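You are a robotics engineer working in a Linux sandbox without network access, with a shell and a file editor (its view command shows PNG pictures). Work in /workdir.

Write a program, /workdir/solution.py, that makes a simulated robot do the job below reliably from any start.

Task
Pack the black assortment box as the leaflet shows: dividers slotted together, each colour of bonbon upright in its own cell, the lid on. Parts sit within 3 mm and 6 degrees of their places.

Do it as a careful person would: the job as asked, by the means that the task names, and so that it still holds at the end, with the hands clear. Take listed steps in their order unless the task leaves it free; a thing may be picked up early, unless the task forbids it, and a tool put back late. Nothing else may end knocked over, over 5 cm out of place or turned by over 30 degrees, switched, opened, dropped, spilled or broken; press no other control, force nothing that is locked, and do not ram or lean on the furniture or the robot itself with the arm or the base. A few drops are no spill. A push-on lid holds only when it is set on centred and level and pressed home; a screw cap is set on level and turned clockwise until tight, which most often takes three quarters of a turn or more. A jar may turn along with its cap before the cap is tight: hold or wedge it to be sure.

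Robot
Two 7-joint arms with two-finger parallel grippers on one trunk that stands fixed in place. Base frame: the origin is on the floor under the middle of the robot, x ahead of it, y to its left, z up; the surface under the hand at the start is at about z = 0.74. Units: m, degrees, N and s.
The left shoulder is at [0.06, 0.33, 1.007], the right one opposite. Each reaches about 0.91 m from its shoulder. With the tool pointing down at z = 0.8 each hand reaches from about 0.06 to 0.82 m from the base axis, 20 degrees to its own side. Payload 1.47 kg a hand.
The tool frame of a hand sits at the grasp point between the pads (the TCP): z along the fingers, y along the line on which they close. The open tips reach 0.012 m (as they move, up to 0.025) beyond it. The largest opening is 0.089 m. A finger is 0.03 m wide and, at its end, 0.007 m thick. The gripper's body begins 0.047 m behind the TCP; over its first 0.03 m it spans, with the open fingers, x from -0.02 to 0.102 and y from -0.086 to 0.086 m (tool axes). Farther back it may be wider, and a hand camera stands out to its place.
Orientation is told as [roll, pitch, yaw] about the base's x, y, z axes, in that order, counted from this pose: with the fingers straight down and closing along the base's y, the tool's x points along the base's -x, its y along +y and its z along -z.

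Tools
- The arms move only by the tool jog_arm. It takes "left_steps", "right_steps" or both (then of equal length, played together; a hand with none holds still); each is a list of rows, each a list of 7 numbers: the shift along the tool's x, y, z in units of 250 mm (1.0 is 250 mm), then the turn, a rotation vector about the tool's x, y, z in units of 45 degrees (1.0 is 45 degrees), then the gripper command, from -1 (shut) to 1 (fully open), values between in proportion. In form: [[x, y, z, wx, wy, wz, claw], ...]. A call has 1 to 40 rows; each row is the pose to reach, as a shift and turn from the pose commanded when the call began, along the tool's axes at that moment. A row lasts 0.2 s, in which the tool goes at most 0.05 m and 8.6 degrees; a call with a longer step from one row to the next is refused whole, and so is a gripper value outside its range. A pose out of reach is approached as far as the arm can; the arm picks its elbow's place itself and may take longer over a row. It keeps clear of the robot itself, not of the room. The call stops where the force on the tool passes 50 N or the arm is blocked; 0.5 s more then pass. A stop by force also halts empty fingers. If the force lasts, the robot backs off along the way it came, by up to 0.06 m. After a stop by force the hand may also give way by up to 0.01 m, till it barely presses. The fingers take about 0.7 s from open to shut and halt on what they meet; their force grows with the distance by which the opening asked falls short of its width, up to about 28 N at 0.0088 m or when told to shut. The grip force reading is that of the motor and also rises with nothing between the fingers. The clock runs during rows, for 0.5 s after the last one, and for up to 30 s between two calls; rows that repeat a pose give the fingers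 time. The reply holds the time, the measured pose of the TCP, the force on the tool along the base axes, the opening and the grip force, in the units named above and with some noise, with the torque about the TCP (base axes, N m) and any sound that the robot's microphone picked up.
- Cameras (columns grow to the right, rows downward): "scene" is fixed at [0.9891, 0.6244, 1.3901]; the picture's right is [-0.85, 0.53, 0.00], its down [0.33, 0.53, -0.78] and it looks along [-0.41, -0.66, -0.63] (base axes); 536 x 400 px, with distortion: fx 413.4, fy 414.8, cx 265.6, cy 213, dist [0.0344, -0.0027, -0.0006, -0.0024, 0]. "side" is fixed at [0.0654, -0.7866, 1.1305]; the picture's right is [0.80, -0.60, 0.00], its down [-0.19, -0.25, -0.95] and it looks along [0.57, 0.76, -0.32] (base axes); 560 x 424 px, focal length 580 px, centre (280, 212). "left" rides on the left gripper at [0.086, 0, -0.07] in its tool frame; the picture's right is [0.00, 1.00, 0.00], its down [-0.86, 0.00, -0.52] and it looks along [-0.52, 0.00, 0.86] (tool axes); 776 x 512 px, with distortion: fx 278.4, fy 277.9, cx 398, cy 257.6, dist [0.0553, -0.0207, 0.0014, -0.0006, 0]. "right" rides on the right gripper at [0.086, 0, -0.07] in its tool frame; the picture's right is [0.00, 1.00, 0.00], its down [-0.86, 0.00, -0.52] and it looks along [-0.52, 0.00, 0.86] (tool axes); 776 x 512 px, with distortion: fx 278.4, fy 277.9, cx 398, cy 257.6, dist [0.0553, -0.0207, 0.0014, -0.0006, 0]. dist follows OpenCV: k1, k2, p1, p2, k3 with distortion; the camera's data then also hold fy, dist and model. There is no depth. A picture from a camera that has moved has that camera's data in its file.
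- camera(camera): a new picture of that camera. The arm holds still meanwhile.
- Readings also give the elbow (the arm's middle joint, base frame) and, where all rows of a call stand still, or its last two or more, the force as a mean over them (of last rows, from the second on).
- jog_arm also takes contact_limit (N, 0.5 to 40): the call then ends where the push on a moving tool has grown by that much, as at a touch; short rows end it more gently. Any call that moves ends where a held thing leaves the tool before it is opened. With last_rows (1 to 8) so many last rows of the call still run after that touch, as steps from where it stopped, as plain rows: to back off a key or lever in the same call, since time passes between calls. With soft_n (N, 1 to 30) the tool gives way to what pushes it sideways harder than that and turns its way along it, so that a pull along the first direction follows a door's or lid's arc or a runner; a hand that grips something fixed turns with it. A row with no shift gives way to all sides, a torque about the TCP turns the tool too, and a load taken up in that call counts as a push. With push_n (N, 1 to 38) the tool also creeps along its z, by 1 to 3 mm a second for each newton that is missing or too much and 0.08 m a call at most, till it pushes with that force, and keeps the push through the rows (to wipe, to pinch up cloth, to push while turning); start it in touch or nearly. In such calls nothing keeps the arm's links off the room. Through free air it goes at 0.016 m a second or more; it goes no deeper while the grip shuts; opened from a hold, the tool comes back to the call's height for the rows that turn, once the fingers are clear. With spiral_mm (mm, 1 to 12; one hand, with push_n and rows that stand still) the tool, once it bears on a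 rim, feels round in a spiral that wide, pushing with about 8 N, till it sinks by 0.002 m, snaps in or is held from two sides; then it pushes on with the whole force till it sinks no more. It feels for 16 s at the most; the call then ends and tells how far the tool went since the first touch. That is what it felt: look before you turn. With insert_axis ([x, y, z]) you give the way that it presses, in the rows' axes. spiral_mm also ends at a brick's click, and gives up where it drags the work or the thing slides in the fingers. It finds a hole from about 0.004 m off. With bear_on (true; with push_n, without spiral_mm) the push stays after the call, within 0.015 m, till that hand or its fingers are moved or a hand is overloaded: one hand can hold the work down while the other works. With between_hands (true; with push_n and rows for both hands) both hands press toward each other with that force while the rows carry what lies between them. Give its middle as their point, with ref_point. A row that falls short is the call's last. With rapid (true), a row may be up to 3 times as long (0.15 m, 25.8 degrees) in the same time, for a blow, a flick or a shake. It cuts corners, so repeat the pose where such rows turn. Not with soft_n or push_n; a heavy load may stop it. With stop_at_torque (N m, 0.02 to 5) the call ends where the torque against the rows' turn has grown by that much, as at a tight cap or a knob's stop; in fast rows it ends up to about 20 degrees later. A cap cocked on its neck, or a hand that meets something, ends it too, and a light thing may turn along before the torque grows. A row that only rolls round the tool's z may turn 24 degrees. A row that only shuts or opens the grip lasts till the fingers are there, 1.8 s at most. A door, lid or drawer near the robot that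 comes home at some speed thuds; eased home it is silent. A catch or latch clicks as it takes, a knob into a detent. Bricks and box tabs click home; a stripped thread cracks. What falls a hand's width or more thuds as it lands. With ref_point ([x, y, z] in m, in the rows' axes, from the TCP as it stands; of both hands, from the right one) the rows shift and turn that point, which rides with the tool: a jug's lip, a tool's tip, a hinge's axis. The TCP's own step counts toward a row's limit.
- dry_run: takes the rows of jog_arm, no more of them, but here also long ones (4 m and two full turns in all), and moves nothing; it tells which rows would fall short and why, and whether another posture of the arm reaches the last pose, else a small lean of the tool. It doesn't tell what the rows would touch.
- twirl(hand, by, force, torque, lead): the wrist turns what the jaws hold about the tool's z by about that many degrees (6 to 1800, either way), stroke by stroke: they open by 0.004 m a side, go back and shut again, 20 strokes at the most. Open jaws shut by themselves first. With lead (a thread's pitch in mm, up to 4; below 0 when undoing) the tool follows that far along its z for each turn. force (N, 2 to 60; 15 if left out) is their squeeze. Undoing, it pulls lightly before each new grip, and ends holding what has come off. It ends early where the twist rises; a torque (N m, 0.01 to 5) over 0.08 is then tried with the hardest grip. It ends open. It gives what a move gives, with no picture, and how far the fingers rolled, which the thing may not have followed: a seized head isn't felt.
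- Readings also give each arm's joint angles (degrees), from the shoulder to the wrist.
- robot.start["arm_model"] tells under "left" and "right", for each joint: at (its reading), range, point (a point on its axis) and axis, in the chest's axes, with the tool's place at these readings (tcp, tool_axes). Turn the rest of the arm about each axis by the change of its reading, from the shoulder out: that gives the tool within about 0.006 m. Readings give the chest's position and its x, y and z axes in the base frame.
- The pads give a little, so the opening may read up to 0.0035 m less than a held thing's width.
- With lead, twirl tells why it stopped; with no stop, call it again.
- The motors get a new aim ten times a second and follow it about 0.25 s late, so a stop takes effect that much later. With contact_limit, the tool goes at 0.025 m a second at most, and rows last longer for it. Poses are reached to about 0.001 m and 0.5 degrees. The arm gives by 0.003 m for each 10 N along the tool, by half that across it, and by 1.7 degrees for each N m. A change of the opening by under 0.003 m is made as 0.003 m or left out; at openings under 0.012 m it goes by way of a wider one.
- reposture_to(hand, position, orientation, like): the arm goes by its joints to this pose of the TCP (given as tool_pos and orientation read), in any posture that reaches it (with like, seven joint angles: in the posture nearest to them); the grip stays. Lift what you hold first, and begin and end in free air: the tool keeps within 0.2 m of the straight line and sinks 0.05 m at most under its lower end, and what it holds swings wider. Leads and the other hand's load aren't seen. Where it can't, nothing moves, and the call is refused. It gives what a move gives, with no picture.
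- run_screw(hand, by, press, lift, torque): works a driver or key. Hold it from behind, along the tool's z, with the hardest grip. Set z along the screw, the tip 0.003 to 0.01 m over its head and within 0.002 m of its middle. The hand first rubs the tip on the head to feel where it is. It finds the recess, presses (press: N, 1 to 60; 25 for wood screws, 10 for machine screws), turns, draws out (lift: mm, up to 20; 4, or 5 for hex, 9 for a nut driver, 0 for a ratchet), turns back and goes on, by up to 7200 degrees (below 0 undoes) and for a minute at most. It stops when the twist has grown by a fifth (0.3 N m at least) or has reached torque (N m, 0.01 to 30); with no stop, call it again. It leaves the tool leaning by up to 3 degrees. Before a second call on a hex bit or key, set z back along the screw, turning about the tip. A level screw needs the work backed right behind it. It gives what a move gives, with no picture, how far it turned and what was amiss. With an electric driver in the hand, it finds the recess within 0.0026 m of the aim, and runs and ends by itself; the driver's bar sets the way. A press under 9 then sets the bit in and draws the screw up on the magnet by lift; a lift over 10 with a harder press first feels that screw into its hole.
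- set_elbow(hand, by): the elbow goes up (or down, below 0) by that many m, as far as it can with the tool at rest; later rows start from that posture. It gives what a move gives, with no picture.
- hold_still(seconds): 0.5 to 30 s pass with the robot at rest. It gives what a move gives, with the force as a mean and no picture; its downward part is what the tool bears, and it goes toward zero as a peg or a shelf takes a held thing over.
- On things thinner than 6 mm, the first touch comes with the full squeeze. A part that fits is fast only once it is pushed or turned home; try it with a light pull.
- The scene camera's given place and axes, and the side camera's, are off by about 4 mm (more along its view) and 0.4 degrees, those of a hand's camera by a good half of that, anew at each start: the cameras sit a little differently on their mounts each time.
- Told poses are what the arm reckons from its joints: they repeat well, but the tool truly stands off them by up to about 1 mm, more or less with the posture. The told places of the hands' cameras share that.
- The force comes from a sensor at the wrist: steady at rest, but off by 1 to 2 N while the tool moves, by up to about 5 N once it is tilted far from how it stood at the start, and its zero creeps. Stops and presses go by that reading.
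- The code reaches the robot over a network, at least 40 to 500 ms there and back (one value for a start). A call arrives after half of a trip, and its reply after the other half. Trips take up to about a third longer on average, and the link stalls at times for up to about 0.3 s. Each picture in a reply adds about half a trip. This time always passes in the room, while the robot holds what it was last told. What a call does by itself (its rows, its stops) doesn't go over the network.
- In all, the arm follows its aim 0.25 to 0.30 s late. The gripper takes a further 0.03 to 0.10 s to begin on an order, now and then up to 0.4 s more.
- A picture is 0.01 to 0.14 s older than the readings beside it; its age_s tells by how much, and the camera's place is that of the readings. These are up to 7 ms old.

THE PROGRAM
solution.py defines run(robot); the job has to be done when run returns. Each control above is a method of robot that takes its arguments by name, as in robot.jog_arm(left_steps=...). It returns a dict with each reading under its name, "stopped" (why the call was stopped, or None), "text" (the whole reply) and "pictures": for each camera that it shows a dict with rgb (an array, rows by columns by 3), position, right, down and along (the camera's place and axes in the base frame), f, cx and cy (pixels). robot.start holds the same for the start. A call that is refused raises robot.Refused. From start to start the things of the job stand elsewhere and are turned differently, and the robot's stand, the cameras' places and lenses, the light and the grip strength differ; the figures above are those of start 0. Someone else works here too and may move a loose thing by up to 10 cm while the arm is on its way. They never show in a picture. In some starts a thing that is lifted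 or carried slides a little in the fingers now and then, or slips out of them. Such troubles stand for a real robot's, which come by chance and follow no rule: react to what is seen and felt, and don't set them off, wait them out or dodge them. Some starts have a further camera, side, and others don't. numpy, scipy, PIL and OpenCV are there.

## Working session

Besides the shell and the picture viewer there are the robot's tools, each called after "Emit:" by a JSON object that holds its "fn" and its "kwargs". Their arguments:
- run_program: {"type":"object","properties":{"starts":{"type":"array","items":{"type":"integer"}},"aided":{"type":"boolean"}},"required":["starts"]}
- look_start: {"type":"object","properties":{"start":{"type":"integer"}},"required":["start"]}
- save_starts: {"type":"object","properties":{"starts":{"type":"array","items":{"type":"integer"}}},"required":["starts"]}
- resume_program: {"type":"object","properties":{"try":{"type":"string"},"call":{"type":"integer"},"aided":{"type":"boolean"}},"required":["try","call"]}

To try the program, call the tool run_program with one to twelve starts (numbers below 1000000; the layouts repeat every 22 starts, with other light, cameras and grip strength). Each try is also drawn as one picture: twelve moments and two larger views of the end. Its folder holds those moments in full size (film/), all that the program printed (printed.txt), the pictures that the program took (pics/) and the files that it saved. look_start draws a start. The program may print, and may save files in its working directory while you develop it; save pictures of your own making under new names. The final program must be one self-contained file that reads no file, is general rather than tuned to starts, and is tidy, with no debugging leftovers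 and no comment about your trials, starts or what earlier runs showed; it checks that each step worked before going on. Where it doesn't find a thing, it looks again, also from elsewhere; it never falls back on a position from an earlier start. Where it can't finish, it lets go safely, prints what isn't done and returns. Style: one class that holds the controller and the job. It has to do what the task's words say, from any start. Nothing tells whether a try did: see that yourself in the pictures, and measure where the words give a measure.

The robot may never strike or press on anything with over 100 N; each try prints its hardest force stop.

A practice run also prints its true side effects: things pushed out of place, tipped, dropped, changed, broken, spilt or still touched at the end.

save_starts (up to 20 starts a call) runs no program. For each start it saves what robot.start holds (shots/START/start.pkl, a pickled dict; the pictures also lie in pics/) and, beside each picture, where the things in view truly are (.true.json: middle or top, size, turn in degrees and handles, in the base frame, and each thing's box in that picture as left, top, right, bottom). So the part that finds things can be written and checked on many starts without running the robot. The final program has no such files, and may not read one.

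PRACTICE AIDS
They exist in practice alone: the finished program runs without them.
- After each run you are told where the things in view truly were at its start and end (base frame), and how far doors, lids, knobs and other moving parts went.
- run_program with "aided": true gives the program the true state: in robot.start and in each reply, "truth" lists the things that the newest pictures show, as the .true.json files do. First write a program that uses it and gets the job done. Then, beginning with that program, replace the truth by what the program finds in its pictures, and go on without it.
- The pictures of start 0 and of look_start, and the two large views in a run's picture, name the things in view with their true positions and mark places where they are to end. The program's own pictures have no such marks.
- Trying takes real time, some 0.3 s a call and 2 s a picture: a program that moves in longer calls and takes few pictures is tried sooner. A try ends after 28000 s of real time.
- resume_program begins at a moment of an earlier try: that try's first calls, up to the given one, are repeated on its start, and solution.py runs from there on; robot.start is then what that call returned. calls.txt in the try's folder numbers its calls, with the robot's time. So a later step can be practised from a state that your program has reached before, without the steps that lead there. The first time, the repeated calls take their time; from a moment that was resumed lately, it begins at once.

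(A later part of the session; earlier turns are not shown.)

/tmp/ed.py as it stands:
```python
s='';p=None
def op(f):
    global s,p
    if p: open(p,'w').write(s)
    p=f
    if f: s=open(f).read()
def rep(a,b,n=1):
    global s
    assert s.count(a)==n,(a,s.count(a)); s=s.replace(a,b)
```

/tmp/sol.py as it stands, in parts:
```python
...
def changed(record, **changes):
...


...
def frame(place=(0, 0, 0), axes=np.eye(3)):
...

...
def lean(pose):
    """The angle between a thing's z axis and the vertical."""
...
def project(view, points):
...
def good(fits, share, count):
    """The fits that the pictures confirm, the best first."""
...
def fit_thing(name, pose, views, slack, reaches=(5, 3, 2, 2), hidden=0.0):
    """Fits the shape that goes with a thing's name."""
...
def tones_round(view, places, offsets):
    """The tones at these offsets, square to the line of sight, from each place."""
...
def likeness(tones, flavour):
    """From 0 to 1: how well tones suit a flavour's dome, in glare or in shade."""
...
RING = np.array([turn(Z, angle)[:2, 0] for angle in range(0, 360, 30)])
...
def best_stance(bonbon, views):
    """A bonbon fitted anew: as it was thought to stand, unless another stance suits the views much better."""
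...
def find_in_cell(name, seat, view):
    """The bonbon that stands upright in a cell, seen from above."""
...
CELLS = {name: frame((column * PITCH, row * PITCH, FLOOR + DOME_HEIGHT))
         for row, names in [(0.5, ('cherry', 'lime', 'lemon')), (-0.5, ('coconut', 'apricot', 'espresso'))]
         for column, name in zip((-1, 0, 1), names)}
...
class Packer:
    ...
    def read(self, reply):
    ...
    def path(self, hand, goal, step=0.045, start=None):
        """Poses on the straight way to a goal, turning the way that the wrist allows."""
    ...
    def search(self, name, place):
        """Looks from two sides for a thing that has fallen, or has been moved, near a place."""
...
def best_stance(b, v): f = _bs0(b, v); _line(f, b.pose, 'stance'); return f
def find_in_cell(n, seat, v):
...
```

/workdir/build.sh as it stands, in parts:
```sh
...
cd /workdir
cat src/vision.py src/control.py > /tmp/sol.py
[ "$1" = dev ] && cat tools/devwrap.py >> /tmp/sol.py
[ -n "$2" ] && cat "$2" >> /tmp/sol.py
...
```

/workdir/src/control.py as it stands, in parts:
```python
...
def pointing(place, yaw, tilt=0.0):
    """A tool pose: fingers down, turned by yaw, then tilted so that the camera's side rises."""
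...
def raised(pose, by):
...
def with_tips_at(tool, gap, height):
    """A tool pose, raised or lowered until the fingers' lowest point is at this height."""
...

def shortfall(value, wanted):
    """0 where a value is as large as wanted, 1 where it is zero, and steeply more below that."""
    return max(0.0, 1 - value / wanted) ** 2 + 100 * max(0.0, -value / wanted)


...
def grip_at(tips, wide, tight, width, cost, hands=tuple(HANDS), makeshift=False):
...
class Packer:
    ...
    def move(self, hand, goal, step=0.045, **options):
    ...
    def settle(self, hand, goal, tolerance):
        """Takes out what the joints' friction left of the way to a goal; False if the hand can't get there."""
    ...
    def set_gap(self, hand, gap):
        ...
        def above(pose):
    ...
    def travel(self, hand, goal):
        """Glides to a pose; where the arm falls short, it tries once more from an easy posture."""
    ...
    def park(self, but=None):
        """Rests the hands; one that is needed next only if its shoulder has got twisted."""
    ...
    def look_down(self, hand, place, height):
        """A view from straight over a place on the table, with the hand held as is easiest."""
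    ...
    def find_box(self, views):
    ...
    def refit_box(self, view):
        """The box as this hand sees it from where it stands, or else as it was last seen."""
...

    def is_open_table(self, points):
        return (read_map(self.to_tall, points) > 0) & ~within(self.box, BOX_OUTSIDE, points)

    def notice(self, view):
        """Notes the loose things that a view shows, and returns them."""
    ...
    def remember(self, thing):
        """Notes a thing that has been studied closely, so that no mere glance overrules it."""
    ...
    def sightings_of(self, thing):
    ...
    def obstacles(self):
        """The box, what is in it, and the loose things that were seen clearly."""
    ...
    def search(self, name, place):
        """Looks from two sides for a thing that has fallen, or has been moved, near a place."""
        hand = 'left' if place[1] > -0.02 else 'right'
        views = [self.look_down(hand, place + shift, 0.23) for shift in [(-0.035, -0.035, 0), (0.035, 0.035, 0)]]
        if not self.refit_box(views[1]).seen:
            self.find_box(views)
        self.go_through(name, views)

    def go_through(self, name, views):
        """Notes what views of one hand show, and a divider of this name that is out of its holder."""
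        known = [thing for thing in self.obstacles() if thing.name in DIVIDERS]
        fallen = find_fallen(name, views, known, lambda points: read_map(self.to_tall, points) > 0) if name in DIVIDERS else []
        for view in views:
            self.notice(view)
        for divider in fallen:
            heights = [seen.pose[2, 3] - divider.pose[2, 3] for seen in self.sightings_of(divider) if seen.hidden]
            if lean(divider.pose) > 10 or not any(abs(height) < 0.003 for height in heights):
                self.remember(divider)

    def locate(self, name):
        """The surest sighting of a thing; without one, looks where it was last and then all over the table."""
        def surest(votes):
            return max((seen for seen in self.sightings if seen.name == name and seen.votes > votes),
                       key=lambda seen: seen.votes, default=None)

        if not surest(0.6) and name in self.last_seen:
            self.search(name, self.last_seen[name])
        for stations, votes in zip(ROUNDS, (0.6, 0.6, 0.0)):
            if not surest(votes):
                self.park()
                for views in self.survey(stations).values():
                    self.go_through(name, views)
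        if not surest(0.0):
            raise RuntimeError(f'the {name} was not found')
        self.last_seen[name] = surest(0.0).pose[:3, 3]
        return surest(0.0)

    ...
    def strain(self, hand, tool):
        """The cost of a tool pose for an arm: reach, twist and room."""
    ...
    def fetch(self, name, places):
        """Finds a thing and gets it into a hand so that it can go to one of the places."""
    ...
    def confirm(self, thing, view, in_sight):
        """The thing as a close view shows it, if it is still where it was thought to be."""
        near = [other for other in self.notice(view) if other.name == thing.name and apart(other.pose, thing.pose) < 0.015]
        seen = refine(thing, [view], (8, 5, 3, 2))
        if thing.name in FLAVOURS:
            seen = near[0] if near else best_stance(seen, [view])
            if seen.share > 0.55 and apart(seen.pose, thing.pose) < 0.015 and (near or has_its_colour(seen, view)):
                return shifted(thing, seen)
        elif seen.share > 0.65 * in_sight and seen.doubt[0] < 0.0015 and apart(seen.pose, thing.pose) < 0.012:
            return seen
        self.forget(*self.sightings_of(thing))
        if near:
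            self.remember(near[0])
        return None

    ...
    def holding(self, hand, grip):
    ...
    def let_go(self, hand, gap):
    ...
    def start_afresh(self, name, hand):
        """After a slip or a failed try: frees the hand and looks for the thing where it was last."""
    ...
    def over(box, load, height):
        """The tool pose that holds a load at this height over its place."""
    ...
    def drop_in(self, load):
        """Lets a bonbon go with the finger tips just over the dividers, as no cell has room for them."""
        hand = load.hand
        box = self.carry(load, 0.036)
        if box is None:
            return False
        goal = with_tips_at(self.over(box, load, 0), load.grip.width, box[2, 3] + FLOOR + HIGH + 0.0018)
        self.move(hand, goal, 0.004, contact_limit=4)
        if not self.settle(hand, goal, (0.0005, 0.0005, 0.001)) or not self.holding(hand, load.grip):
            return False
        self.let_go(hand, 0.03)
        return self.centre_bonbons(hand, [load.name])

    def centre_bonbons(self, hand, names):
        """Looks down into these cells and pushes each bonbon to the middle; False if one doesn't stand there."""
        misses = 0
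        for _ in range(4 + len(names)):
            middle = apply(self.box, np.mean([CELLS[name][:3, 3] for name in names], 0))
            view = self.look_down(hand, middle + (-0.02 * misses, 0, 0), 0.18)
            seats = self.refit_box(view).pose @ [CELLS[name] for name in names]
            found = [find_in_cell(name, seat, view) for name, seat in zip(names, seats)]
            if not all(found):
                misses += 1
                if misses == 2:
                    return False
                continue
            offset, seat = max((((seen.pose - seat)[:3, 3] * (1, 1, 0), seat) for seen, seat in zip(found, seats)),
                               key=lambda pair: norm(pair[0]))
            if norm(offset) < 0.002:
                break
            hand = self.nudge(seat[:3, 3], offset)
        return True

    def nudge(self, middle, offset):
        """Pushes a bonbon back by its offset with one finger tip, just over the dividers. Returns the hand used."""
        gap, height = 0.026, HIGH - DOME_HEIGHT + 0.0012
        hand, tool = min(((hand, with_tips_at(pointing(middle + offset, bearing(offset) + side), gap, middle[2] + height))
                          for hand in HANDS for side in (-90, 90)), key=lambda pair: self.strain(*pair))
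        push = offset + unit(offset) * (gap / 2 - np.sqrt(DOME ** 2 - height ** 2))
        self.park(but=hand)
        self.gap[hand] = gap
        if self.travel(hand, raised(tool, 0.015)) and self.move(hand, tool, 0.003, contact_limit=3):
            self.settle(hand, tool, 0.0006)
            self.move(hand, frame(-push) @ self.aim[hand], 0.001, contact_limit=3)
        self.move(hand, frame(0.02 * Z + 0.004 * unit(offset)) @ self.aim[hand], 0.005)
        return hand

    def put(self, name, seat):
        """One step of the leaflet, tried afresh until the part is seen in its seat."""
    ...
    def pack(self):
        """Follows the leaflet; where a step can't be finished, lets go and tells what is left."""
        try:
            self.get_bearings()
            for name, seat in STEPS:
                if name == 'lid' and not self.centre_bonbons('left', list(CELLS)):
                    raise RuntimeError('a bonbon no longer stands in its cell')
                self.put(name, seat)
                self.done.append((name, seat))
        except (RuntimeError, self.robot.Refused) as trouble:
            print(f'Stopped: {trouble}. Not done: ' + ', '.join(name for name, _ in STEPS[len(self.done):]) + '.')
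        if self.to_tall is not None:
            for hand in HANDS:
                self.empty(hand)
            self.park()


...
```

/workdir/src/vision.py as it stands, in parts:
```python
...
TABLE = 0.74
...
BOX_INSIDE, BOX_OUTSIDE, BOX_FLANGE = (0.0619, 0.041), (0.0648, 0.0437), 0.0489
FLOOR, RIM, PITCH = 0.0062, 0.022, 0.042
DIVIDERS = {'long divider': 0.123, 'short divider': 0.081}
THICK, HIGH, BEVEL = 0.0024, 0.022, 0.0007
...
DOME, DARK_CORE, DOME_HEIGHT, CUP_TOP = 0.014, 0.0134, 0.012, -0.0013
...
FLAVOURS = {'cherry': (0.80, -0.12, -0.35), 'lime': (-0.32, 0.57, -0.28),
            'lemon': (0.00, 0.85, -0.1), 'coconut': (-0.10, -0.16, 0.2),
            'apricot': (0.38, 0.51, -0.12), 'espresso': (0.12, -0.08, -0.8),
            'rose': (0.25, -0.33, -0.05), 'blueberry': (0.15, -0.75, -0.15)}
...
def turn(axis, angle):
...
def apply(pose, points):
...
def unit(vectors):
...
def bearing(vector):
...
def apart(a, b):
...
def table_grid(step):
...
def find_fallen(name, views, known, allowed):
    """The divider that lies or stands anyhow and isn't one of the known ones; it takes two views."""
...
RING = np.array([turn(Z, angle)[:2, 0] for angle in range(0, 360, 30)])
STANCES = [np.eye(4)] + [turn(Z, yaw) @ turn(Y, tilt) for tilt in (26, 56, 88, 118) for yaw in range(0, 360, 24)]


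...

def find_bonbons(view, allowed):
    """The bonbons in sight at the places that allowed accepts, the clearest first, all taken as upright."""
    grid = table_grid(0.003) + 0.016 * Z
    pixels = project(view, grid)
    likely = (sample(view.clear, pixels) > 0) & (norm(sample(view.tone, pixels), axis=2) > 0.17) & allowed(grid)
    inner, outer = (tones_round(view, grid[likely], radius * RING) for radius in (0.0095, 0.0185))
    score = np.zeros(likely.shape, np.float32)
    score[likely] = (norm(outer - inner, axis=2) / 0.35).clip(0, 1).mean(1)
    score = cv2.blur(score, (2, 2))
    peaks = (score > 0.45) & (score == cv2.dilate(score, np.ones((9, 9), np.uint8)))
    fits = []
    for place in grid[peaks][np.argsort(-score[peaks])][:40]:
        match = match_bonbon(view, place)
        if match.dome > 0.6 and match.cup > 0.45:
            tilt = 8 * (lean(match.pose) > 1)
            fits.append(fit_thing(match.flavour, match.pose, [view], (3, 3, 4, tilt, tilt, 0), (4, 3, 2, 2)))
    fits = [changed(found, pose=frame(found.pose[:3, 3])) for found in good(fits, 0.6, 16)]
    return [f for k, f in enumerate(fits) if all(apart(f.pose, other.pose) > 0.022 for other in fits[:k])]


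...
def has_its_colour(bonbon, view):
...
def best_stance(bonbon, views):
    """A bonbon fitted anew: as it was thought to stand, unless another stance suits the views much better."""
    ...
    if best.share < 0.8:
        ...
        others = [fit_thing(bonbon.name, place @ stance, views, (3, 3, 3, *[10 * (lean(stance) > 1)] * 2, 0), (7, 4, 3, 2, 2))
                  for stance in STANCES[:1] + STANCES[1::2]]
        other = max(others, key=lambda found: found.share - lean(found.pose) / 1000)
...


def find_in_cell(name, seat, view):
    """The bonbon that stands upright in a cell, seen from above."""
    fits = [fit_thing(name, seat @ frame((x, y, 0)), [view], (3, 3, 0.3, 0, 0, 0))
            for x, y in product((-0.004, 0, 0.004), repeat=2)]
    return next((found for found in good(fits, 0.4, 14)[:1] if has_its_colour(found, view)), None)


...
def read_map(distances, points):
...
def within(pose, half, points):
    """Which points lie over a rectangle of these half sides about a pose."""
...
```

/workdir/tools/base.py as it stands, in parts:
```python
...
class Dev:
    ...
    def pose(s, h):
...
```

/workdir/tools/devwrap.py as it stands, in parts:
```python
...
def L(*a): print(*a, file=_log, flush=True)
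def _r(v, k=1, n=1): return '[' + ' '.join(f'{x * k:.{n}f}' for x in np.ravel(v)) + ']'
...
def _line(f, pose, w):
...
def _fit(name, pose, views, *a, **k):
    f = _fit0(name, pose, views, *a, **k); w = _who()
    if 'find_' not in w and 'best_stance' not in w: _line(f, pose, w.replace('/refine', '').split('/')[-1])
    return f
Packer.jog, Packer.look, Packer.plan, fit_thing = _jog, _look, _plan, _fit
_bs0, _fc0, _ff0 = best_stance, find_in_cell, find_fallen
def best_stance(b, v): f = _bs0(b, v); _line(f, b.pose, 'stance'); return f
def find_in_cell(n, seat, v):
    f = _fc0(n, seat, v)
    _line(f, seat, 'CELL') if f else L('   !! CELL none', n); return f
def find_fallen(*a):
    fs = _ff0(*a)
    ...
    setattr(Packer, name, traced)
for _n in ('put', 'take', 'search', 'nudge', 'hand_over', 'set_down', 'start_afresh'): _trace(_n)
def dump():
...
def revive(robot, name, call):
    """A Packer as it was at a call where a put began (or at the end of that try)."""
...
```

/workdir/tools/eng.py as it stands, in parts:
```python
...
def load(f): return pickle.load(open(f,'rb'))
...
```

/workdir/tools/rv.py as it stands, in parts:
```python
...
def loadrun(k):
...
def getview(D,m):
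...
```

Emit:
{"fn": "resume_program", "kwargs": {"try": "026_start17", "call": 52, "aided": true}}

```text
start 17: the program ran to its end; ended at 257 s after 80 calls; force stops 0; side effects: none; picture: runs/027_start17/film.png
truly, at the start (base frame, m): long divider middle [0.678, 0.231, 0.755], turned -111.0 degrees; short divider middle [0.603, 0.259, 0.755], turned -111.0 degrees; short divider middle [0.641, 0.245, 0.755], turned -111.0 degrees; lemon bonbon middle [0.49, -0.171, 0.753], turned 57.0 degrees; espresso bonbon middle [0.733, -0.066, 0.753], turned -43.0 degrees; cherry bonbon middle [0.592, -0.306, 0.761], turned 110.0 degrees; apricot bonbon middle [0.491, 0.014, 0.753], turned -74.0 degrees; coconut bonbon middle [0.438, -0.354, 0.753], turned 87.0 degrees; lime bonbon middle [0.745, -0.247, 0.753], turned -49.0 degrees; clear gift lid middle [0.878, 0.231, 0.766], turned 90.0 degrees; rose bonbon middle [0.602, -0.174, 0.761], turned -91.0 degrees; marble slab middle [0.633, -0.202, 0.744], turned -91.0 degrees; blueberry bonbon middle [0.663, -0.229, 0.761], turned -91.0 degrees; divider holder middle [0.641, 0.245, 0.746], turned -111.0 degrees; assortment box middle [0.653, 0.06, 0.751], turned -90.0 degrees
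truly, at the end (base frame, m): long divider middle [0.653, 0.059, 0.757], turned 90.0 degrees; short divider middle [0.653, 0.08, 0.757], turned -180.0 degrees; short divider middle [0.653, 0.038, 0.757], turned -180.0 degrees; lemon bonbon middle [0.634, 0.061, 0.761], turned -107.0 degrees; espresso bonbon middle [0.661, 0.094, 0.781], turned -80.0 degrees; cherry bonbon middle [0.669, 0.058, 0.76], turned 77.0 degrees; apricot bonbon middle [0.637, 0.022, 0.76], turned 91.0 degrees; coconut bonbon middle [0.679, 0.096, 0.759], turned 75.0 degrees; lime bonbon middle [0.63, 0.106, 0.76], turned -172.0 degrees; clear gift lid middle [0.878, 0.231, 0.766], turned 90.0 degrees; assortment box middle [0.653, 0.059, 0.751], turned -90.0 degrees; rose bonbon middle [0.602, -0.174, 0.761], turned -91.0 degrees; divider holder middle [0.64, 0.245, 0.746], turned -110.0 degrees; marble slab middle [0.633, -0.202, 0.744], turned -91.0 degrees; blueberry bonbon middle [0.663, -0.229, 0.761], turned -91.0 degrees; leaflet middle [0.897, -0.149, 0.873], turned -92.0 degrees
```

Emit:
{"fn": "resume_program", "kwargs": {"try": "026_start20", "call": 54, "aided": true}}

```text
start 20: the program ran to its end; ended at 262 s after 78 calls; force stops 0; side effects: none; picture: runs/028_start20/film.png
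truly, at the start (base frame, m): long divider middle [0.611, 0.249, 0.755], turned -75.0 degrees; short divider middle [0.533, 0.228, 0.755], turned -75.0 degrees; short divider middle [0.572, 0.238, 0.755], turned -75.0 degrees; lemon bonbon middle [0.386, -0.067, 0.753], turned 70.0 degrees; espresso bonbon middle [0.507, 0.071, 0.753], turned -145.0 degrees; cherry bonbon middle [0.412, 0.012, 0.753], turned -96.0 degrees; apricot bonbon middle [0.466, -0.236, 0.753], turned 167.0 degrees; coconut bonbon middle [0.656, -0.39, 0.753], turned 145.0 degrees; lime bonbon middle [0.679, -0.208, 0.753], turned -166.0 degrees; clear gift lid middle [0.757, 0.143, 0.766], turned -100.0 degrees; rose bonbon middle [0.552, -0.208, 0.761], turned -90.0 degrees; blueberry bonbon middle [0.614, -0.262, 0.761], turned -90.0 degrees; marble slab middle [0.583, -0.235, 0.744], turned -90.0 degrees; leaflet middle [0.83, -0.191, 0.873], turned -94.0 degrees; assortment box middle [0.603, 0.01, 0.751], turned -90.0 degrees; divider holder middle [0.572, 0.238, 0.746], turned -75.0 degrees
truly, at the end (base frame, m): long divider middle [0.604, 0.009, 0.757], turned -90.0 degrees; short divider middle [0.604, -0.012, 0.757], turned 0.0 degrees; short divider middle [0.604, 0.03, 0.757], turned 0.0 degrees; lemon bonbon middle [0.622, 0.003, 0.759], turned 35.0 degrees; espresso bonbon middle [0.63, 0.051, 0.76], turned 28.0 degrees; cherry bonbon middle [0.621, -0.034, 0.759], turned 50.0 degrees; apricot bonbon middle [0.632, -0.018, 0.78], turned 177.0 degrees; coconut bonbon middle [0.6, -0.019, 0.781], turned -67.0 degrees; lime bonbon middle [0.581, 0.049, 0.761], turned -176.0 degrees; clear gift lid middle [0.757, 0.143, 0.766], turned -100.0 degrees; assortment box middle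 [0.604, 0.009, 0.751], turned -90.0 degrees; divider holder middle [0.572, 0.238, 0.746], turned -76.0 degrees; rose bonbon middle [0.552, -0.208, 0.761], turned -90.0 degrees; marble slab middle [0.583, -0.235, 0.744], turned -90.0 degrees; leaflet middle [0.83, -0.191, 0.873], turned -94.0 degrees; blueberry bonbon middle [0.614, -0.262, 0.761], turned -90.0 degrees
```

Emit:
{"fn": "resume_program", "kwargs": {"try": "026_start3", "call": 53, "aided": true}}

```text
start 3: the program ran to its end; ended at 303 s after 84 calls; force stops 0; side effects: none; picture: runs/029_start3/film.png
truly, at the start (base frame, m): long divider middle [0.588, 0.276, 0.755], turned -103.0 degrees; short divider middle [0.51, 0.293, 0.755], turned -103.0 degrees; short divider middle [0.549, 0.285, 0.755], turned -103.0 degrees; lemon bonbon middle [0.783, -0.102, 0.753], turned 72.0 degrees; espresso bonbon middle [0.584, -0.09, 0.761], turned 138.0 degrees; cherry bonbon middle [0.672, -0.054, 0.753], turned -100.0 degrees; apricot bonbon middle [0.499, -0.317, 0.753], turned 23.0 degrees; coconut bonbon middle [0.561, -0.218, 0.757], turned -105.0 degrees; lime bonbon middle [0.428, 0.004, 0.753], turned 35.0 degrees; clear gift lid middle [0.804, 0.277, 0.766], turned -112.0 degrees; rose bonbon middle [0.602, -0.158, 0.761], turned -90.0 degrees; divider holder middle [0.549, 0.285, 0.746], turned -103.0 degrees; marble slab middle [0.633, -0.185, 0.744], turned -90.0 degrees; blueberry bonbon middle [0.664, -0.212, 0.761], turned -90.0 degrees; assortment box middle [0.653, 0.06, 0.751], turned -90.0 degrees
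truly, at the end (base frame, m): long divider middle [0.654, 0.059, 0.757], turned 90.0 degrees; short divider middle [0.654, 0.037, 0.757], turned -180.0 degrees; short divider middle [0.654, 0.08, 0.757], turned -180.0 degrees; lemon bonbon middle [0.633, 0.097, 0.76], turned -9.0 degrees; espresso bonbon middle [0.58, 0.11, 0.754], turned 108.0 degrees; cherry bonbon middle [0.66, 0.034, 0.781], turned -152.0 degrees; apricot bonbon middle [0.681, 0.1, 0.761], turned 87.0 degrees; coconut bonbon middle [0.63, 0.062, 0.759], turned -112.0 degrees; lime bonbon middle [0.671, 0.057, 0.759], turned 168.0 degrees; clear gift lid middle [0.804, 0.277, 0.766], turned -112.0 degrees; assortment box middle [0.654, 0.059, 0.751], turned -90.0 degrees; divider holder middle [0.549, 0.285, 0.746], turned -103.0 degrees; rose bonbon middle [0.602, -0.158, 0.761], turned -90.0 degrees; marble slab middle [0.633, -0.185, 0.744], turned -90.0 degrees; blueberry bonbon middle [0.664, -0.212, 0.761], turned -90.0 degrees; leaflet middle [0.932, -0.109, 0.873], turned -89.0 degrees
```

```bash
cd /workdir; for r in 027_start17 028_start20 029_start3; do grep -E '^(DROP|STATE)' runs/$r/log.txt | python -c "
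import sys,re
for l in sys.stdin:
    if l.startswith('STATE'): print('   ',l.strip()); continue
    n=l.split()[1]; m=re.search(r\"\('%s', '(.*?)', (\d+)\)\"%n[:4],l); print(l[:l.index(']')+1], m.groups() if m else None,end='')
"; done; cat > /tmp/t1.py <<'E'
import sys; sys.path.insert(0,'/workdir/tools')
exec(open('/workdir/tools/rv.py').read())
ims=[]
for r in ('027_start17','028_start20','029_start3'):
    D=loadrun(r); v=getview(D,D['views'][-1]); u=project(v,D['views'][-1]['box'][:3,3]).astype(int)
    ims.append(cv2.resize(cv2.getRectSubPix(v.rgb[...,::-1].copy(),(280,280),(float(u[0]),float(u[1]))),None,fx=1.6,fy=1.6))
cv2.imwrite('/tmp/a.png',np.concatenate(ims,1))
E
python /tmp/t1.py
```

```text
DROP cherry [5 33] ('[-6 15 20]', '84')    STATE 16
DROP lime [-33 -10] ('[-37 -22 20]', '85')    STATE 27
DROP lemon [-11 -2] ('[-2 -21 20]', '84')    STATE 38
DROP coconut [-41 22] ('[-37 24 19]', '0')    STATE 50
DROP apricot [35 -7] ('[36 -16 20]', '89')    STATE 65
DROP espresso [-29 -0] ('[-35 6 41]', '36')    STATE 79
DROP cherry [41 15] ('[41 16 19]', '0')    STATE 14
DROP lime [-34 -30] ('[-41 -24 20]', '84')    STATE 24
DROP lemon [-15 20] ('[5 25 20]', '131')    STATE 36
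DROP coconut [28 -7] ('[27 -4 41]', '0')    STATE 49
DROP apricot [17 26] ('[26 27 40]', '38')    STATE 65
DROP espresso [-52 3] ('[-43 25 20]', '120')    STATE 77
DROP cherry [24 8] ('[20 6 41]', '0')    STATE 15
DROP lime [5 26] ('[1 16 19]', '0')    STATE 27
DROP lemon [-60 -31] ('[-39 -19 20]', '98')    STATE 38
DROP coconut [15 -7] ('[-4 -25 19]', '180')    STATE 56
DROP apricot [-34 -5] ('[-42 26 20]', '84')    STATE 71
DROP espresso [-42 -26] ('[-52 -75 14]', '131')    STATE 83
```

View /tmp/a.png

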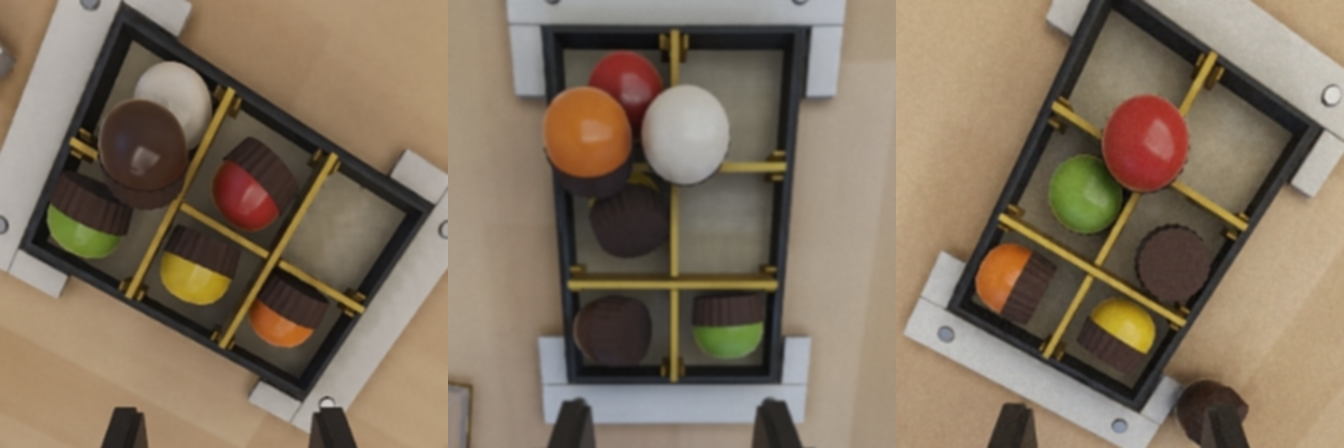

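```bash
cd /workdir; cat > /tmp/c5.py <<'E'
import sys; sys.path.insert(0,'/workdir/tools')
exec(open('/workdir/tools/rv.py').read())
def colour(b,v,r): return likeness(tones_round(v,b.pose[None,:3,3],r*RING),b.name).mean()
for r in ('027_start17','028_start20','029_start3'):
    D=loadrun(r)
    ms=[m for m in D['views'] if m['who']=='']or[m for m in D['views'] if m['who'].endswith('look_down') and 'search' not in m['who']]
    for k,m in enumerate(ms):
        v=getview(D,m); name=list(CELLS)[k]
        b=fit_thing('box',m['box'],[v],(2.5,2.5,0.8,0,0,0.8),(7,4,2,2))
        t=[t for t in m['truth'] if t['name'].startswith(name)][0]; c=np.array(t['centre'])
        seat=min((b.pose@s for s in CELLS.values()),key=lambda s:norm(s[:3,3]-c))
        fits=[fit_thing(name, seat @ frame((x, y, 0)), [v], (3, 3, 0.3, 0, 0, 0)) for x, y in product((-0.004, 0, 0.004), repeat=2)]
        f=good(fits,0,0)[0]
        print(r,name,'z',c[2],'tilt',t['tilt'],'share %.2f/%d col %.2f %.2f'%(f.share,f.count,colour(f,v,0.007),colour(f,v,0.009)),bool(find_in_cell(name,seat,v)))
C=pickle.load(open('/tmp/cells.pkl','rb'))
for name in CELLS:
    R=[]
    for d,n,nm,v,seat,off in C:
        if nm==name and norm((v.camera-seat)[:2,3])<0.06:
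            fits=[fit_thing(name, seat @ frame((x, y, 0)), [v], (3, 3, 0.3, 0, 0, 0)) for x, y in product((-0.004, 0, 0.004), repeat=2)]
            f=good(fits,0,0)[0]; R.append((f.share,colour(f,v,0.007),colour(f,v,0.009),norm((v.camera-seat)[:2,3])))
    R=np.array(R); top=R[R[:,3]<0.025]
    print(name,len(R),'min',R.min(0).round(2),'p10',np.percentile(R,10,0).round(2),'| from top',len(top),top.min(0).round(2))
E
python /tmp/c5.py
```

```text
027_start17 cherry z 0.76 tilt 84 share 0.39/14 col 0.25 0.22 False
027_start17 lime z 0.76 tilt 85 share 0.42/15 col 0.58 0.58 True
027_start17 lemon z 0.76 tilt 84 share 0.46/16 col 0.61 0.58 True
027_start17 coconut z 0.759 tilt 0 share 0.80/28 col 1.00 1.00 True
027_start17 apricot z 0.76 tilt 89 share 0.52/16 col 0.53 0.46 True
027_start17 espresso z 0.781 tilt 36 share 0.32/9 col 0.83 0.85 False
028_start20 cherry z 0.759 tilt 0 share 0.49/18 col 0.67 0.76 True
028_start20 lime z 0.76 tilt 84 share 0.44/17 col 0.41 0.41 True
028_start20 lemon z 0.76 tilt 131 share 0.33/9 col 0.00 0.00 False
028_start20 coconut z 0.781 tilt 0 share 0.23/9 col 0.67 0.56 False
028_start20 apricot z 0.78 tilt 38 share 0.38/14 col 0.20 0.23 False
028_start20 espresso z 0.76 tilt 120 share 0.39/12 col 1.00 0.95 False
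029_start3 cherry z 0.781 tilt 0 share 0.24/9 col 0.00 0.00 False
029_start3 lime z 0.759 tilt 0 share 0.92/33 col 0.87 0.90 True
029_start3 lemon z 0.76 tilt 98 share 0.33/13 col 0.58 0.58 False
029_start3 coconut z 0.759 tilt 180 share 0.60/15 col 0.00 0.00 False
029_start3 apricot z 0.76 tilt 84 share 0.32/13 col 0.40 0.49 False
029_start3 espresso z 0.754 tilt 131 share 0.28/8 col 0.40 0.32 False
cherry 59 min [0.51 0.6  0.48 0.  ] p10 [0.62 0.65 0.55 0.  ] | from top 14 [0.78 0.67 0.67 0.  ]
lime 62 min [0.32 0.78 0.85 0.  ] p10 [0.63 0.85 0.87 0.  ] | from top 25 [0.85 0.78 0.85 0.  ]
lemon 43 min [0.66 1.   0.93 0.  ] p10 [0.69 1.   1.   0.  ] | from top 13 [1. 1. 1. 0.]
coconut 35 min [0.59 0.99 0.91 0.  ] p10 [0.75 1.   0.96 0.  ] | from top 13 [1. 1. 1. 0.]
apricot 37 min [0.66 0.71 0.49 0.  ] p10 [0.78 0.75 0.7  0.  ] | from top 22 [1.   0.74 0.72 0.  ]
espresso 28 min [0.55 0.64 0.76 0.  ] p10 [0.61 0.71 0.78 0.  ] | from top 15 [0.55 0.64 0.78 0.  ]
```

```bash
cd /workdir; cat > /tmp/c6.py <<'E'
import sys,time; sys.path.insert(0,'/workdir/tools')
exec(open('/workdir/tools/rv.py').read())
def colour(b,v,r,name=None): return likeness(tones_round(v,b.pose[None,:3,3],r*RING),name or b.name)[0]
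def up(name,seat,v): return max([fit_thing(name, seat @ frame((x, y, 0)), [v], (3, 3, 0.3, 0, 0, 0)) for x, y in product((-0.004, 0, 0.004), repeat=2)],key=lambda f:f.share*f.count)
def G(v): return changed(v,image=2*v.image)
empty=[]
for r in ('027_start17','028_start20','029_start3'):
    D=loadrun(r)
    ms=[m for m in D['views'] if m['who']=='']or[m for m in D['views'] if m['who'].endswith('look_down') and 'search' not in m['who']]
    for k,m in enumerate(ms):
        v=getview(D,m); name=list(CELLS)[k]
        b=fit_thing('box',m['box'],[v],(2.5,2.5,0.8,0,0,0.8),(7,4,2,2))
        t=[t for t in m['truth'] if t['name'].startswith(name)][0]; c=np.array(t['centre'])
        seat=min((b.pose@s for s in CELLS.values()),key=lambda s:norm(s[:3,3]-c))
        f=up(name,seat,G(v)); s=best_stance(f,[G(v)])
        def occ(seat,nm):
            tones=tones_round(v,seat[None,:3,3],0.006*RING)[0]
            return np.maximum(likeness(tones,nm),likeness(tones,'espresso')).mean(), tones.mean(0)
        print(r,name,'z',c[2],'tilt',t['tilt'],'up %.2f/%d stance %.2f/%d l%.0f occ %.2f'%(f.share,f.count,s.share,s.count,lean(s.pose),occ(seat,name)[0]))
        for sx in CELLS.values():
            st=b.pose@sx
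            if all(norm((np.array(t['centre'])-st[:3,3])[:2])>0.033 for t in m['truth'] if 'bonbon' in t['name']):
                s=best_stance(up(name,st,G(v)),[G(v)])
                empty.append((s.share,s.count,max(occ(st,n)[0] for n in CELLS),*occ(st,name)[1]))
e=np.array(empty); print('empty',len(e),'max',e.max(0).round(2),'min',e.min(0).round(2))
C=pickle.load(open('/tmp/cells.pkl','rb'))
for name in CELLS:
    R=[]
    for d,n,nm,v,seat,off in C:
        if nm==name and norm((v.camera-seat)[:2,3])<0.025:
            f=up(name,seat,G(v)); s=best_stance(f,[G(v)]); R.append((f.share,lean(s.pose),norm((f.pose-seat)[:2,3]-off)*1e3))
    R=np.array(R); print(name,len(R),'min',R.min(0).round(2),'max',R.max(0).round(2))
E
python /tmp/c6.py
```

```text
027_start17 cherry z 0.76 tilt 84 up 0.47/17 stance 0.80/44 l84 occ 0.99
027_start17 lime z 0.76 tilt 85 up 0.47/17 stance 0.75/43 l85 occ 0.83
027_start17 lemon z 0.76 tilt 84 up 0.50/18 stance 0.82/47 l84 occ 0.87
027_start17 coconut z 0.759 tilt 0 up 0.80/28 stance 0.83/29 l0 occ 1.00
027_start17 apricot z 0.76 tilt 89 up 0.52/16 stance 0.81/48 l94 occ 0.79
027_start17 espresso z 0.781 tilt 36 up 0.26/7 stance 0.67/22 l44 occ 0.67
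028_start20 cherry z 0.759 tilt 0 up 0.57/21 stance 0.65/24 l0 occ 0.73
028_start20 lime z 0.76 tilt 84 up 0.41/16 stance 0.83/49 l85 occ 0.87
028_start20 lemon z 0.76 tilt 131 up 0.63/17 stance 0.52/13 l0 occ 0.93
028_start20 coconut z 0.781 tilt 0 up 0.36/14 stance 0.33/13 l0 occ 0.63
028_start20 apricot z 0.78 tilt 38 up 0.43/16 stance 0.43/16 l0 occ 0.38
028_start20 espresso z 0.76 tilt 120 up 0.41/13 stance 0.82/33 l63 occ 0.99
029_start3 cherry z 0.781 tilt 0 up 0.35/13 stance 0.32/12 l0 occ 0.10
029_start3 lime z 0.759 tilt 0 up 0.94/34 stance 0.92/33 l0 occ 0.91
029_start3 lemon z 0.76 tilt 98 up 0.36/14 stance 0.75/43 l97 occ 0.98
029_start3 coconut z 0.759 tilt 180 up 0.84/21 stance 0.84/21 l0 occ 0.96
029_start3 apricot z 0.76 tilt 84 up 0.37/15 stance 0.86/49 l83 occ 0.93
029_start3 espresso z 0.754 tilt 131 up 0.28/8 stance 0.44/18 l65 occ 0.39
empty 42 max [ 0.53 30.    0.92 -0.04 -0.02 -0.07] min [ 0.2   7.    0.37 -0.09 -0.09 -0.4 ]
cherry 14 min [0.92 0.   0.27] max [ 1.   14.41  0.87]
lime 25 min [0.85 0.   0.14] max [1.   8.42 0.86]
lemon 13 min [1.   0.   0.03] max [1.   0.   1.03]
coconut 13 min [1.   0.   0.09] max [1.  0.  0.7]
apricot 22 min [1.   0.   0.26] max [1.   0.   1.13]
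espresso 15 min [0.67 0.   0.06] max [ 1.   26.02  0.98]
```

```bash
cd /workdir; cat > /tmp/e.py <<'E'
exec(open('tools/ed.py').read()); op('src/vision.py')
rep('''STANCES = [np.eye(4)] + [turn(Z, yaw) @ turn(Y, tilt) for tilt in (26, 56, 88, 118) for yaw in range(0, 360, 24)]
''','''STANCES = [np.eye(4)] + [turn(Z, yaw) @ turn(Y, tilt) for tilt in (26, 56, 88) for yaw in range(0, 360, 24)]
UPTURNED = [turn(Y, 180)] + [turn(Z, yaw) @ turn(Y, tilt) for tilt in (120, 150) for yaw in range(0, 360, 45)]
''')
rep("for stance in STANCES[:1] + STANCES[1::2]]","for stance in STANCES[:1] + STANCES[1::2] + UPTURNED]")
rep('''def find_bonbons(view, allowed):
    """The bonbons in sight at the places that allowed accepts, the clearest first, all taken as upright."""
    grid = table_grid(0.003) + 0.016 * Z
''','''def find_bonbons(view, allowed, height=0.016):
    """The bonbons in sight at the places that allowed accepts, the clearest first, all taken as upright."""
    grid = table_grid(0.003) + height * Z
''')
rep('''def find_in_cell(name, seat, view):
    """The bonbon that stands upright in a cell, seen from above."""
    fits = [fit_thing(name, seat @ frame((x, y, 0)), [view], (3, 3, 0.3, 0, 0, 0))
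            for x, y in product((-0.004, 0, 0.004), repeat=2)]
    return next((found for found in good(fits, 0.4, 14)[:1] if has_its_colour(found, view)), None)
''','''def brightened(view):
    return changed(view, image=2 * view.image)


def fit_in_cell(name, seat, view):
    """The best fit of an upright bonbon in a cell, which is dim, seen from above."""
    return max((fit_thing(name, seat @ frame((x, y, 0)), [brightened(view)], (3, 3, 0.3, 0, 0, 0))
                for x, y in product((-0.004, 0, 0.004), repeat=2)), key=lambda found: found.share * found.count)


def offset_in_cell(name, seat, view):
    """How far a bonbon stands from the middle of its cell; None if it isn't seen upright there."""
    found = fit_in_cell(name, seat, view)
    if found.share > 0.6 and found.count >= 22 and has_its_colour(found, view):
        return (found.pose - seat)[:3, 3] * (1, 1, 0)
    return None


def find_filled(name, seats, view):
    """The one of these cells that holds a bonbon, in whatever stance, or None."""
    shares = [best_stance(fit_in_cell(name, seat, view), [brightened(view)]).share for seat in seats]
    return seats[np.argmax(shares)] if max(shares) > 0.6 else None
''')
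op('src/control.py')
rep('''        hand = 'left' if place[1] > -0.02 else 'right'
        views = [self.look_down(hand, place + shift, 0.23) for shift in [(-0.035, -0.035, 0), (0.035, 0.035, 0)]]
        if not self.refit_box(views[1]).seen:
            self.find_box(views)
        self.go_through(name, views)

    def go_through(self, name, views):
        """Notes what views of one hand show, and a divider of this name that is out of its holder."""
        known = [thing for thing in self.obstacles() if thing.name in DIVIDERS]
        fallen = find_fallen(name, views, known, lambda points: read_map(self.to_tall, points) > 0) if name in DIVIDERS else []
        for view in views:
            self.notice(view)
        for divider in fallen:
            heights = [seen.pose[2, 3] - divider.pose[2, 3] for seen in self.sightings_of(divider) if seen.hidden]
            if lean(divider.pose) > 10 or not any(abs(height) < 0.003 for height in heights):
                self.remember(divider)
''','''        views = [self.look_down(nearer_hand(place), place + (shift, shift, 0), 0.23) for shift in (-0.035, 0.035)]
        if not self.refit_box(views[1]).seen:
            self.find_box(views)
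        self.go_through(name, views)

    def go_through(self, name, views):
        """Notes what views of one hand show, and a thing of this name that a fall has made hard to know."""
        known = self.obstacles()
        for view in views:
            self.notice(view)
        if name in DIVIDERS:
            for divider in find_fallen(name, views, [thing for thing in known if thing.name in DIVIDERS], self.is_table):
                heights = [seen.pose[2, 3] - divider.pose[2, 3] for seen in self.sightings_of(divider) if seen.hidden]
                if lean(divider.pose) > 10 or not any(abs(height) < 0.003 for height in heights):
                    self.remember(divider)
        elif name in FLAVOURS:
            # On its head any bonbon shows only its brown cup, and passes for a further espresso.
            for seen in self.obstacles():
                if seen.name == 'espresso' != name and all(apart(seen.pose, old.pose) > 0.02 for old in known):
                    seen.name, seen.votes = name, 0.7

    def search_box(self, name):
        """Looks for a bonbon that has fallen on the dividers or into a cell; from a cell it is lifted out."""
        for _ in range(4):
            view = self.look_down(nearer_hand(self.box[:3, 3]), self.box[:3, 3], 0.2)
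            box, height = self.refit_box(view).pose, FLOOR + HIGH + DOME_HEIGHT
            for bonbon in find_bonbons(view, lambda points: within(box, BOX_OUTSIDE, points), height):
                if bonbon.name == name and bonbon.pose[2, 3] > TABLE + height - 0.008:
                    return self.remember(bonbon)
            seat = find_filled(name, [box @ CELLS[other] for other in CELLS if other not in dict(self.done)], view)
            if seat is None or self.lift_out(name, seat):
                return None
''')
rep('''        if not surest(0.6) and name in self.last_seen:
            self.search(name, self.last_seen[name])
''','''        if not surest(0.6) and name in self.last_seen and name in FLAVOURS:
            self.search_box(name)
        if not surest(0.6) and name in self.last_seen:
            self.search(name, self.last_seen[name])
''')
rep('''    def is_open_table(self, points):
        return (read_map(self.to_tall, points) > 0) & ~within(self.box, BOX_OUTSIDE, points)
''','''    def is_table(self, points):
        return read_map(self.to_tall, points) > 0

    def is_open_table(self, points):
        return self.is_table(points) & ~within(self.box, BOX_OUTSIDE, points)
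''')
rep('''def shortfall(''','''def nearer_hand(place):
    return 'left' if place[1] > -0.02 else 'right'


def shortfall(''')
rep('''            if seen.share > 0.55 and apart(seen.pose, thing.pose) < 0.015 and (near or has_its_colour(seen, view)):
''','''            known = near or lean(seen.pose) > 100 or has_its_colour(seen, view)
            if known and seen.share > 0.55 and apart(seen.pose, thing.pose) < 0.015:
''')
s=open('src/control.py').read() if 0 else None
rep('''        return self.centre_bonbons(hand, [load.name])

    def centre_bonbons(self, hand, names):
        """Looks down into these cells and pushes each bonbon to the middle; False if one doesn't stand there."""
        misses = 0
        for _ in range(4 + len(names)):
            middle = apply(self.box, np.mean([CELLS[name][:3, 3] for name in names], 0))
            view = self.look_down(hand, middle + (-0.02 * misses, 0, 0), 0.18)
            seats = self.refit_box(view).pose @ [CELLS[name] for name in names]
            found = [find_in_cell(name, seat, view) for name, seat in zip(names, seats)]
            if not all(found):
                misses += 1
                if misses == 2:
                    return False
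                continue
            offset, seat = max((((seen.pose - seat)[:3, 3] * (1, 1, 0), seat) for seen, seat in zip(found, seats)),
                               key=lambda pair: norm(pair[0]))
            if norm(offset) < 0.002:
                break
            hand = self.nudge(seat[:3, 3], offset)
        return True

    def nudge(self, middle, offset):
        """Pushes a bonbon back by its offset with one finger tip, just over the dividers. Returns the hand used."""
        gap, height = 0.026, HIGH - DOME_HEIGHT + 0.0012
        hand, tool = min(((hand, with_tips_at(pointing(middle + offset, bearing(offset) + side), gap, middle[2] + height))
                          for hand in HANDS for side in (-90, 90)), key=lambda pair: self.strain(*pair))
        push = offset + unit(offset) * (gap / 2 - np.sqrt(DOME ** 2 - height ** 2))
        self.park(but=hand)
        self.gap[hand] = gap
        if self.travel(hand, raised(tool, 0.015)) and self.move(hand, tool, 0.003, contact_limit=3):
            self.settle(hand, tool, 0.0006)
            self.move(hand, frame(-push) @ self.aim[hand], 0.001, contact_limit=3)
        self.move(hand, frame(0.02 * Z + 0.004 * unit(offset)) @ self.aim[hand], 0.005)
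        return hand
''','''        return self.centre(hand, load.name)

    def centre(self, hand, name):
        """Looks down into a bonbon's cell and pushes it to the middle; True once it is seen upright there."""
        misses = 0
        for pushes in range(7):
            view = self.look_down(hand, (self.box @ CELLS[name])[:3, 3] - 0.012 * misses * X, 0.18)
            seat = self.refit_box(view).pose @ CELLS[name]
            offset = offset_in_cell(name, seat, view)
            if offset is None:
                misses += 1
            elif norm(offset) < (0.002 if pushes < 4 else 0.0026):
                return True
            else:
                hand = self.nudge(seat[:3, 3], offset)
            if misses == 3:
                break
        return False

    def straddle(self, place, way, gap):
        """Sets a hand's fingers along a way about a place in a cell, just over the dividers.

        Returns the hand, the pose meant for it and whether it got there.
        """
        tips = place[2] - DOME_HEIGHT + HIGH + 0.0012
        hand, tool = min(((hand, with_tips_at(pointing(place, bearing(way) + side), gap, tips))
                          for hand in HANDS for side in (-90, 90)), key=lambda pair: self.strain(*pair))
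        self.park(but=hand)
        self.gap[hand] = gap
        there = self.travel(hand, raised(tool, 0.015)) and self.move(hand, tool, 0.003, contact_limit=3)
        return hand, tool, there and self.settle(hand, tool, 0.0006)

    def nudge(self, middle, offset):
        """Pushes a bonbon back by its offset with one finger tip. Returns the hand used."""
        hand, _, there = self.straddle(middle + offset, offset, 0.026)
        if there:
            self.move(hand, frame(-offset - 0.0046 * unit(offset)) @ self.aim[hand], 0.001, contact_limit=3)
        self.move(hand, frame(0.02 * Z + 0.004 * unit(offset)) @ self.aim[hand], 0.005)
        return hand

    def lift_out(self, name, seat):
        """Takes a bonbon from a cell to the table; True if the fingers got hold of it.

        One finger pushes it to the wall and goes down behind it, the other stays over the low rim.
        """
        out = self.box[:3, 1] * np.sign((seat - self.box)[:3, 3] @ self.box[:3, 1])
        grip = grip_at(pointing((0, 0, 0.004), 0), 0.034, 0.024, 2 * DOME, 0)
        hand, tool, there = self.straddle(seat[:3, 3], out, grip.wide)
        if there:
            self.move(hand, frame(0.0115 * out) @ tool, 0.0015, contact_limit=3)
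            tool = frame(0.0055 * out) @ tool
            self.move(hand, tool, 0.003)
            self.settle(hand, tool, 0.0006)
            self.move(hand, raised(self.aim[hand], RIM - FLOOR - HIGH - 0.0004), 0.001, contact_limit=2)
            for gap in (grip.tight + 0.003, grip.tight):
                if self.readings[hand + '_finger_gap'] < self.gap[hand] + 0.0015:
                    self.set_gap(hand, gap)
        if not self.holding(hand, grip):
            self.let_go(hand, grip.wide)
            return False
        self.loads[hand] = Record(name=name, hand=hand, grip=grip, held=inv(grip.pose))
        self.start_afresh(name, hand)
        return True

    def check_cells(self):
        """One look at all the cells, and a closer one wherever it leaves a doubt."""
        view = self.look_down('left', self.box[:3, 3], 0.18)
        box = self.refit_box(view).pose
        for name, seat in CELLS.items():
            offset = offset_in_cell(name, box @ seat, view)
            if (offset is None or norm(offset) > 0.0022) and not self.centre('left', name):
                raise RuntimeError(f'the {name} no longer stands in the middle of its cell')
''')
rep('''                if name == 'lid' and not self.centre_bonbons('left', list(CELLS)):
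                    raise RuntimeError('a bonbon no longer stands in its cell')
''','''                if name == 'lid':
                    self.check_cells()
''')
op('tools/devwrap.py')
rep("_bs0, _fc0, _ff0 = best_stance, find_in_cell, find_fallen","_bs0, _fc0, _ff0 = best_stance, fit_in_cell, find_fallen")
rep('''def find_in_cell(n, seat, v):
    f = _fc0(n, seat, v)
    _line(f, seat, 'CELL') if f else L('   !! CELL none', n); return f
''','''def fit_in_cell(n, seat, v):
    f = _fc0(n, seat, v); _line(f, seat, 'CELL'); return f
_oc0 = offset_in_cell
def offset_in_cell(n, seat, v):
    o = _oc0(n, seat, v)
    if o is None: L('   !! CELL none', n)
    return o
''')
rep("if 'find_' not in w and 'best_stance' not in w:","if 'find_' not in w and 'best_stance' not in w and 'fit_in_cell' not in w:")
rep("'set_down', 'start_afresh')","'set_down', 'start_afresh', 'search_box', 'lift_out')")
op(None)
E
python /tmp/e.py; python - <<'E'
import numpy as np
print(0.013-np.sqrt(0.014**2-0.0112**2))
E
cat > /tmp/x.py <<'E'
def run(robot):
    t = robot.hold_still(seconds=0.5)['t']
    best = None
    for nm in ('026_start17', '026_start20', '026_start3'):
        call = int([l for l in open(f'/workdir/runs/{nm}/log.txt') if 'PUT cherry' in l][0].split()[-1])
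        tt = float([l for l in open(f'/workdir/runs/{nm}/calls.txt') if l.startswith(f'{call} ')][0].split()[1])
        if best is None or abs(tt + 1.5 - t) < best[0]: best = (abs(tt + 1.5 - t), nm, call)
    L(best)
    try:
        s = revive(robot, best[1], best[2]); rnd = np.random.default_rng(int(t) + SEED)
        for name, home in CELLS.items():
            seat = frame((rnd.uniform(-0.06, 0.06), rnd.uniform(-0.04, 0.04), FLOOR + DOME_HEIGHT))
            load = s.fetch(name, [seat @ turn(Z, yaw) for yaw in range(0, 360, 30)])
            s.travel(load.hand, s.over(s.box, load, 0.061))
            s.let_go(load.hand, 0.044)
            s.start_afresh(name, load.hand)
            L('!! DROP', name, _r(seat[:2, 3], 1e3, 0), [(_r(apply(inv(s.box), x['centre']), 1e3, 0), x['tilt']) for x in _S.cur if name in x['name']])
            s.put(name, home); s.done.append((name, home))
        s.check_cells()
    except Exception: L('!!', _tb.format_exc()); print(_tb.format_exc()[-300:])
    dump()
SEED = 0
E
./build.sh dev /tmp/x.py
```

```text
0.004599999999999998
1458 solution.pyTraceback (most recent call last):
  File "/tmp/e.py", line 117, in <module>
    rep('''        return self.centre_bonbons(hand, [load.name])
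    ~~~^^^^^^^^^^^^^^^^^^^^^^^^^^^^^^^^^^^^^^^^^^^^^^^^^^^^^^^^^
    
    
    ...<104 lines>...
                    raise RuntimeError(f'the {name} no longer stands in the middle of its cell')
                    ^^^^^^^^^^^^^^^^^^^^^^^^^^^^^^^^^^^^^^^^^^^^^^^^^^^^^^^^^^^^^^^^^^^^^^^^^^^^
    ''')
    ^^^^
  File "<string>", line 9, in rep
AttributeError: 'NoneType' object has no attribute 'count'
```

Emit:
{"fn": "resume_program", "kwargs": {"try": "026_start17", "call": 52, "aided": true}}

```text
start 17: the program crashed; ended at 95 s after 0 calls; force stops 0; side effects: none; picture: runs/030_start17/film.png
truly, at the start (base frame, m): long divider middle [0.678, 0.231, 0.755], turned -111.0 degrees; short divider middle [0.603, 0.259, 0.755], turned -111.0 degrees; short divider middle [0.641, 0.245, 0.755], turned -111.0 degrees; lemon bonbon middle [0.49, -0.171, 0.753], turned 57.0 degrees; espresso bonbon middle [0.733, -0.066, 0.753], turned -43.0 degrees; cherry bonbon middle [0.592, -0.306, 0.761], turned 110.0 degrees; apricot bonbon middle [0.491, 0.014, 0.753], turned -74.0 degrees; coconut bonbon middle [0.438, -0.354, 0.753], turned 87.0 degrees; lime bonbon middle [0.745, -0.247, 0.753], turned -49.0 degrees; clear gift lid middle [0.878, 0.231, 0.766], turned 90.0 degrees; rose bonbon middle [0.602, -0.174, 0.761], turned -91.0 degrees; marble slab middle [0.633, -0.202, 0.744], turned -91.0 degrees; blueberry bonbon middle [0.663, -0.229, 0.761], turned -91.0 degrees; divider holder middle [0.641, 0.245, 0.746], turned -111.0 degrees; assortment box middle [0.653, 0.06, 0.751], turned -90.0 degrees
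truly, at the end (base frame, m): long divider middle [0.654, 0.059, 0.757], turned 90.0 degrees; short divider middle [0.654, 0.08, 0.757], turned 180.0 degrees; short divider middle [0.654, 0.038, 0.757], turned -180.0 degrees; lemon bonbon middle [0.49, -0.171, 0.753], turned 57.0 degrees; espresso bonbon middle [0.733, -0.066, 0.753], turned -43.0 degrees; cherry bonbon middle [0.592, -0.306, 0.761], turned 110.0 degrees; apricot bonbon middle [0.491, 0.014, 0.753], turned -74.0 degrees; coconut bonbon middle [0.438, -0.354, 0.753], turned 87.0 degrees; lime bonbon middle [0.745, -0.247, 0.753], turned -49.0 degrees; clear gift lid middle [0.878, 0.231, 0.766], turned 90.0 degrees; assortment box middle [0.654, 0.059, 0.751], turned -90.0 degrees; rose bonbon middle [0.602, -0.174, 0.761], turned -91.0 degrees; marble slab middle [0.633, -0.202, 0.744], turned -91.0 degrees; divider holder middle [0.64, 0.245, 0.746], turned -110.0 degrees; blueberry bonbon middle [0.663, -0.229, 0.761], turned -91.0 degrees; leaflet middle [0.897, -0.149, 0.873], turned -92.0 degrees
Traceback (most recent call last):
  File "solution.py", line 1392, in <module>
    _bs0, _fc0, _ff0 = best_stance, find_in_cell, find_fallen
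                                    ^^^^^^^^^^^^
NameError: name 'find_in_cell' is not defined. Did you mean: 'fit_in_cell'?
```

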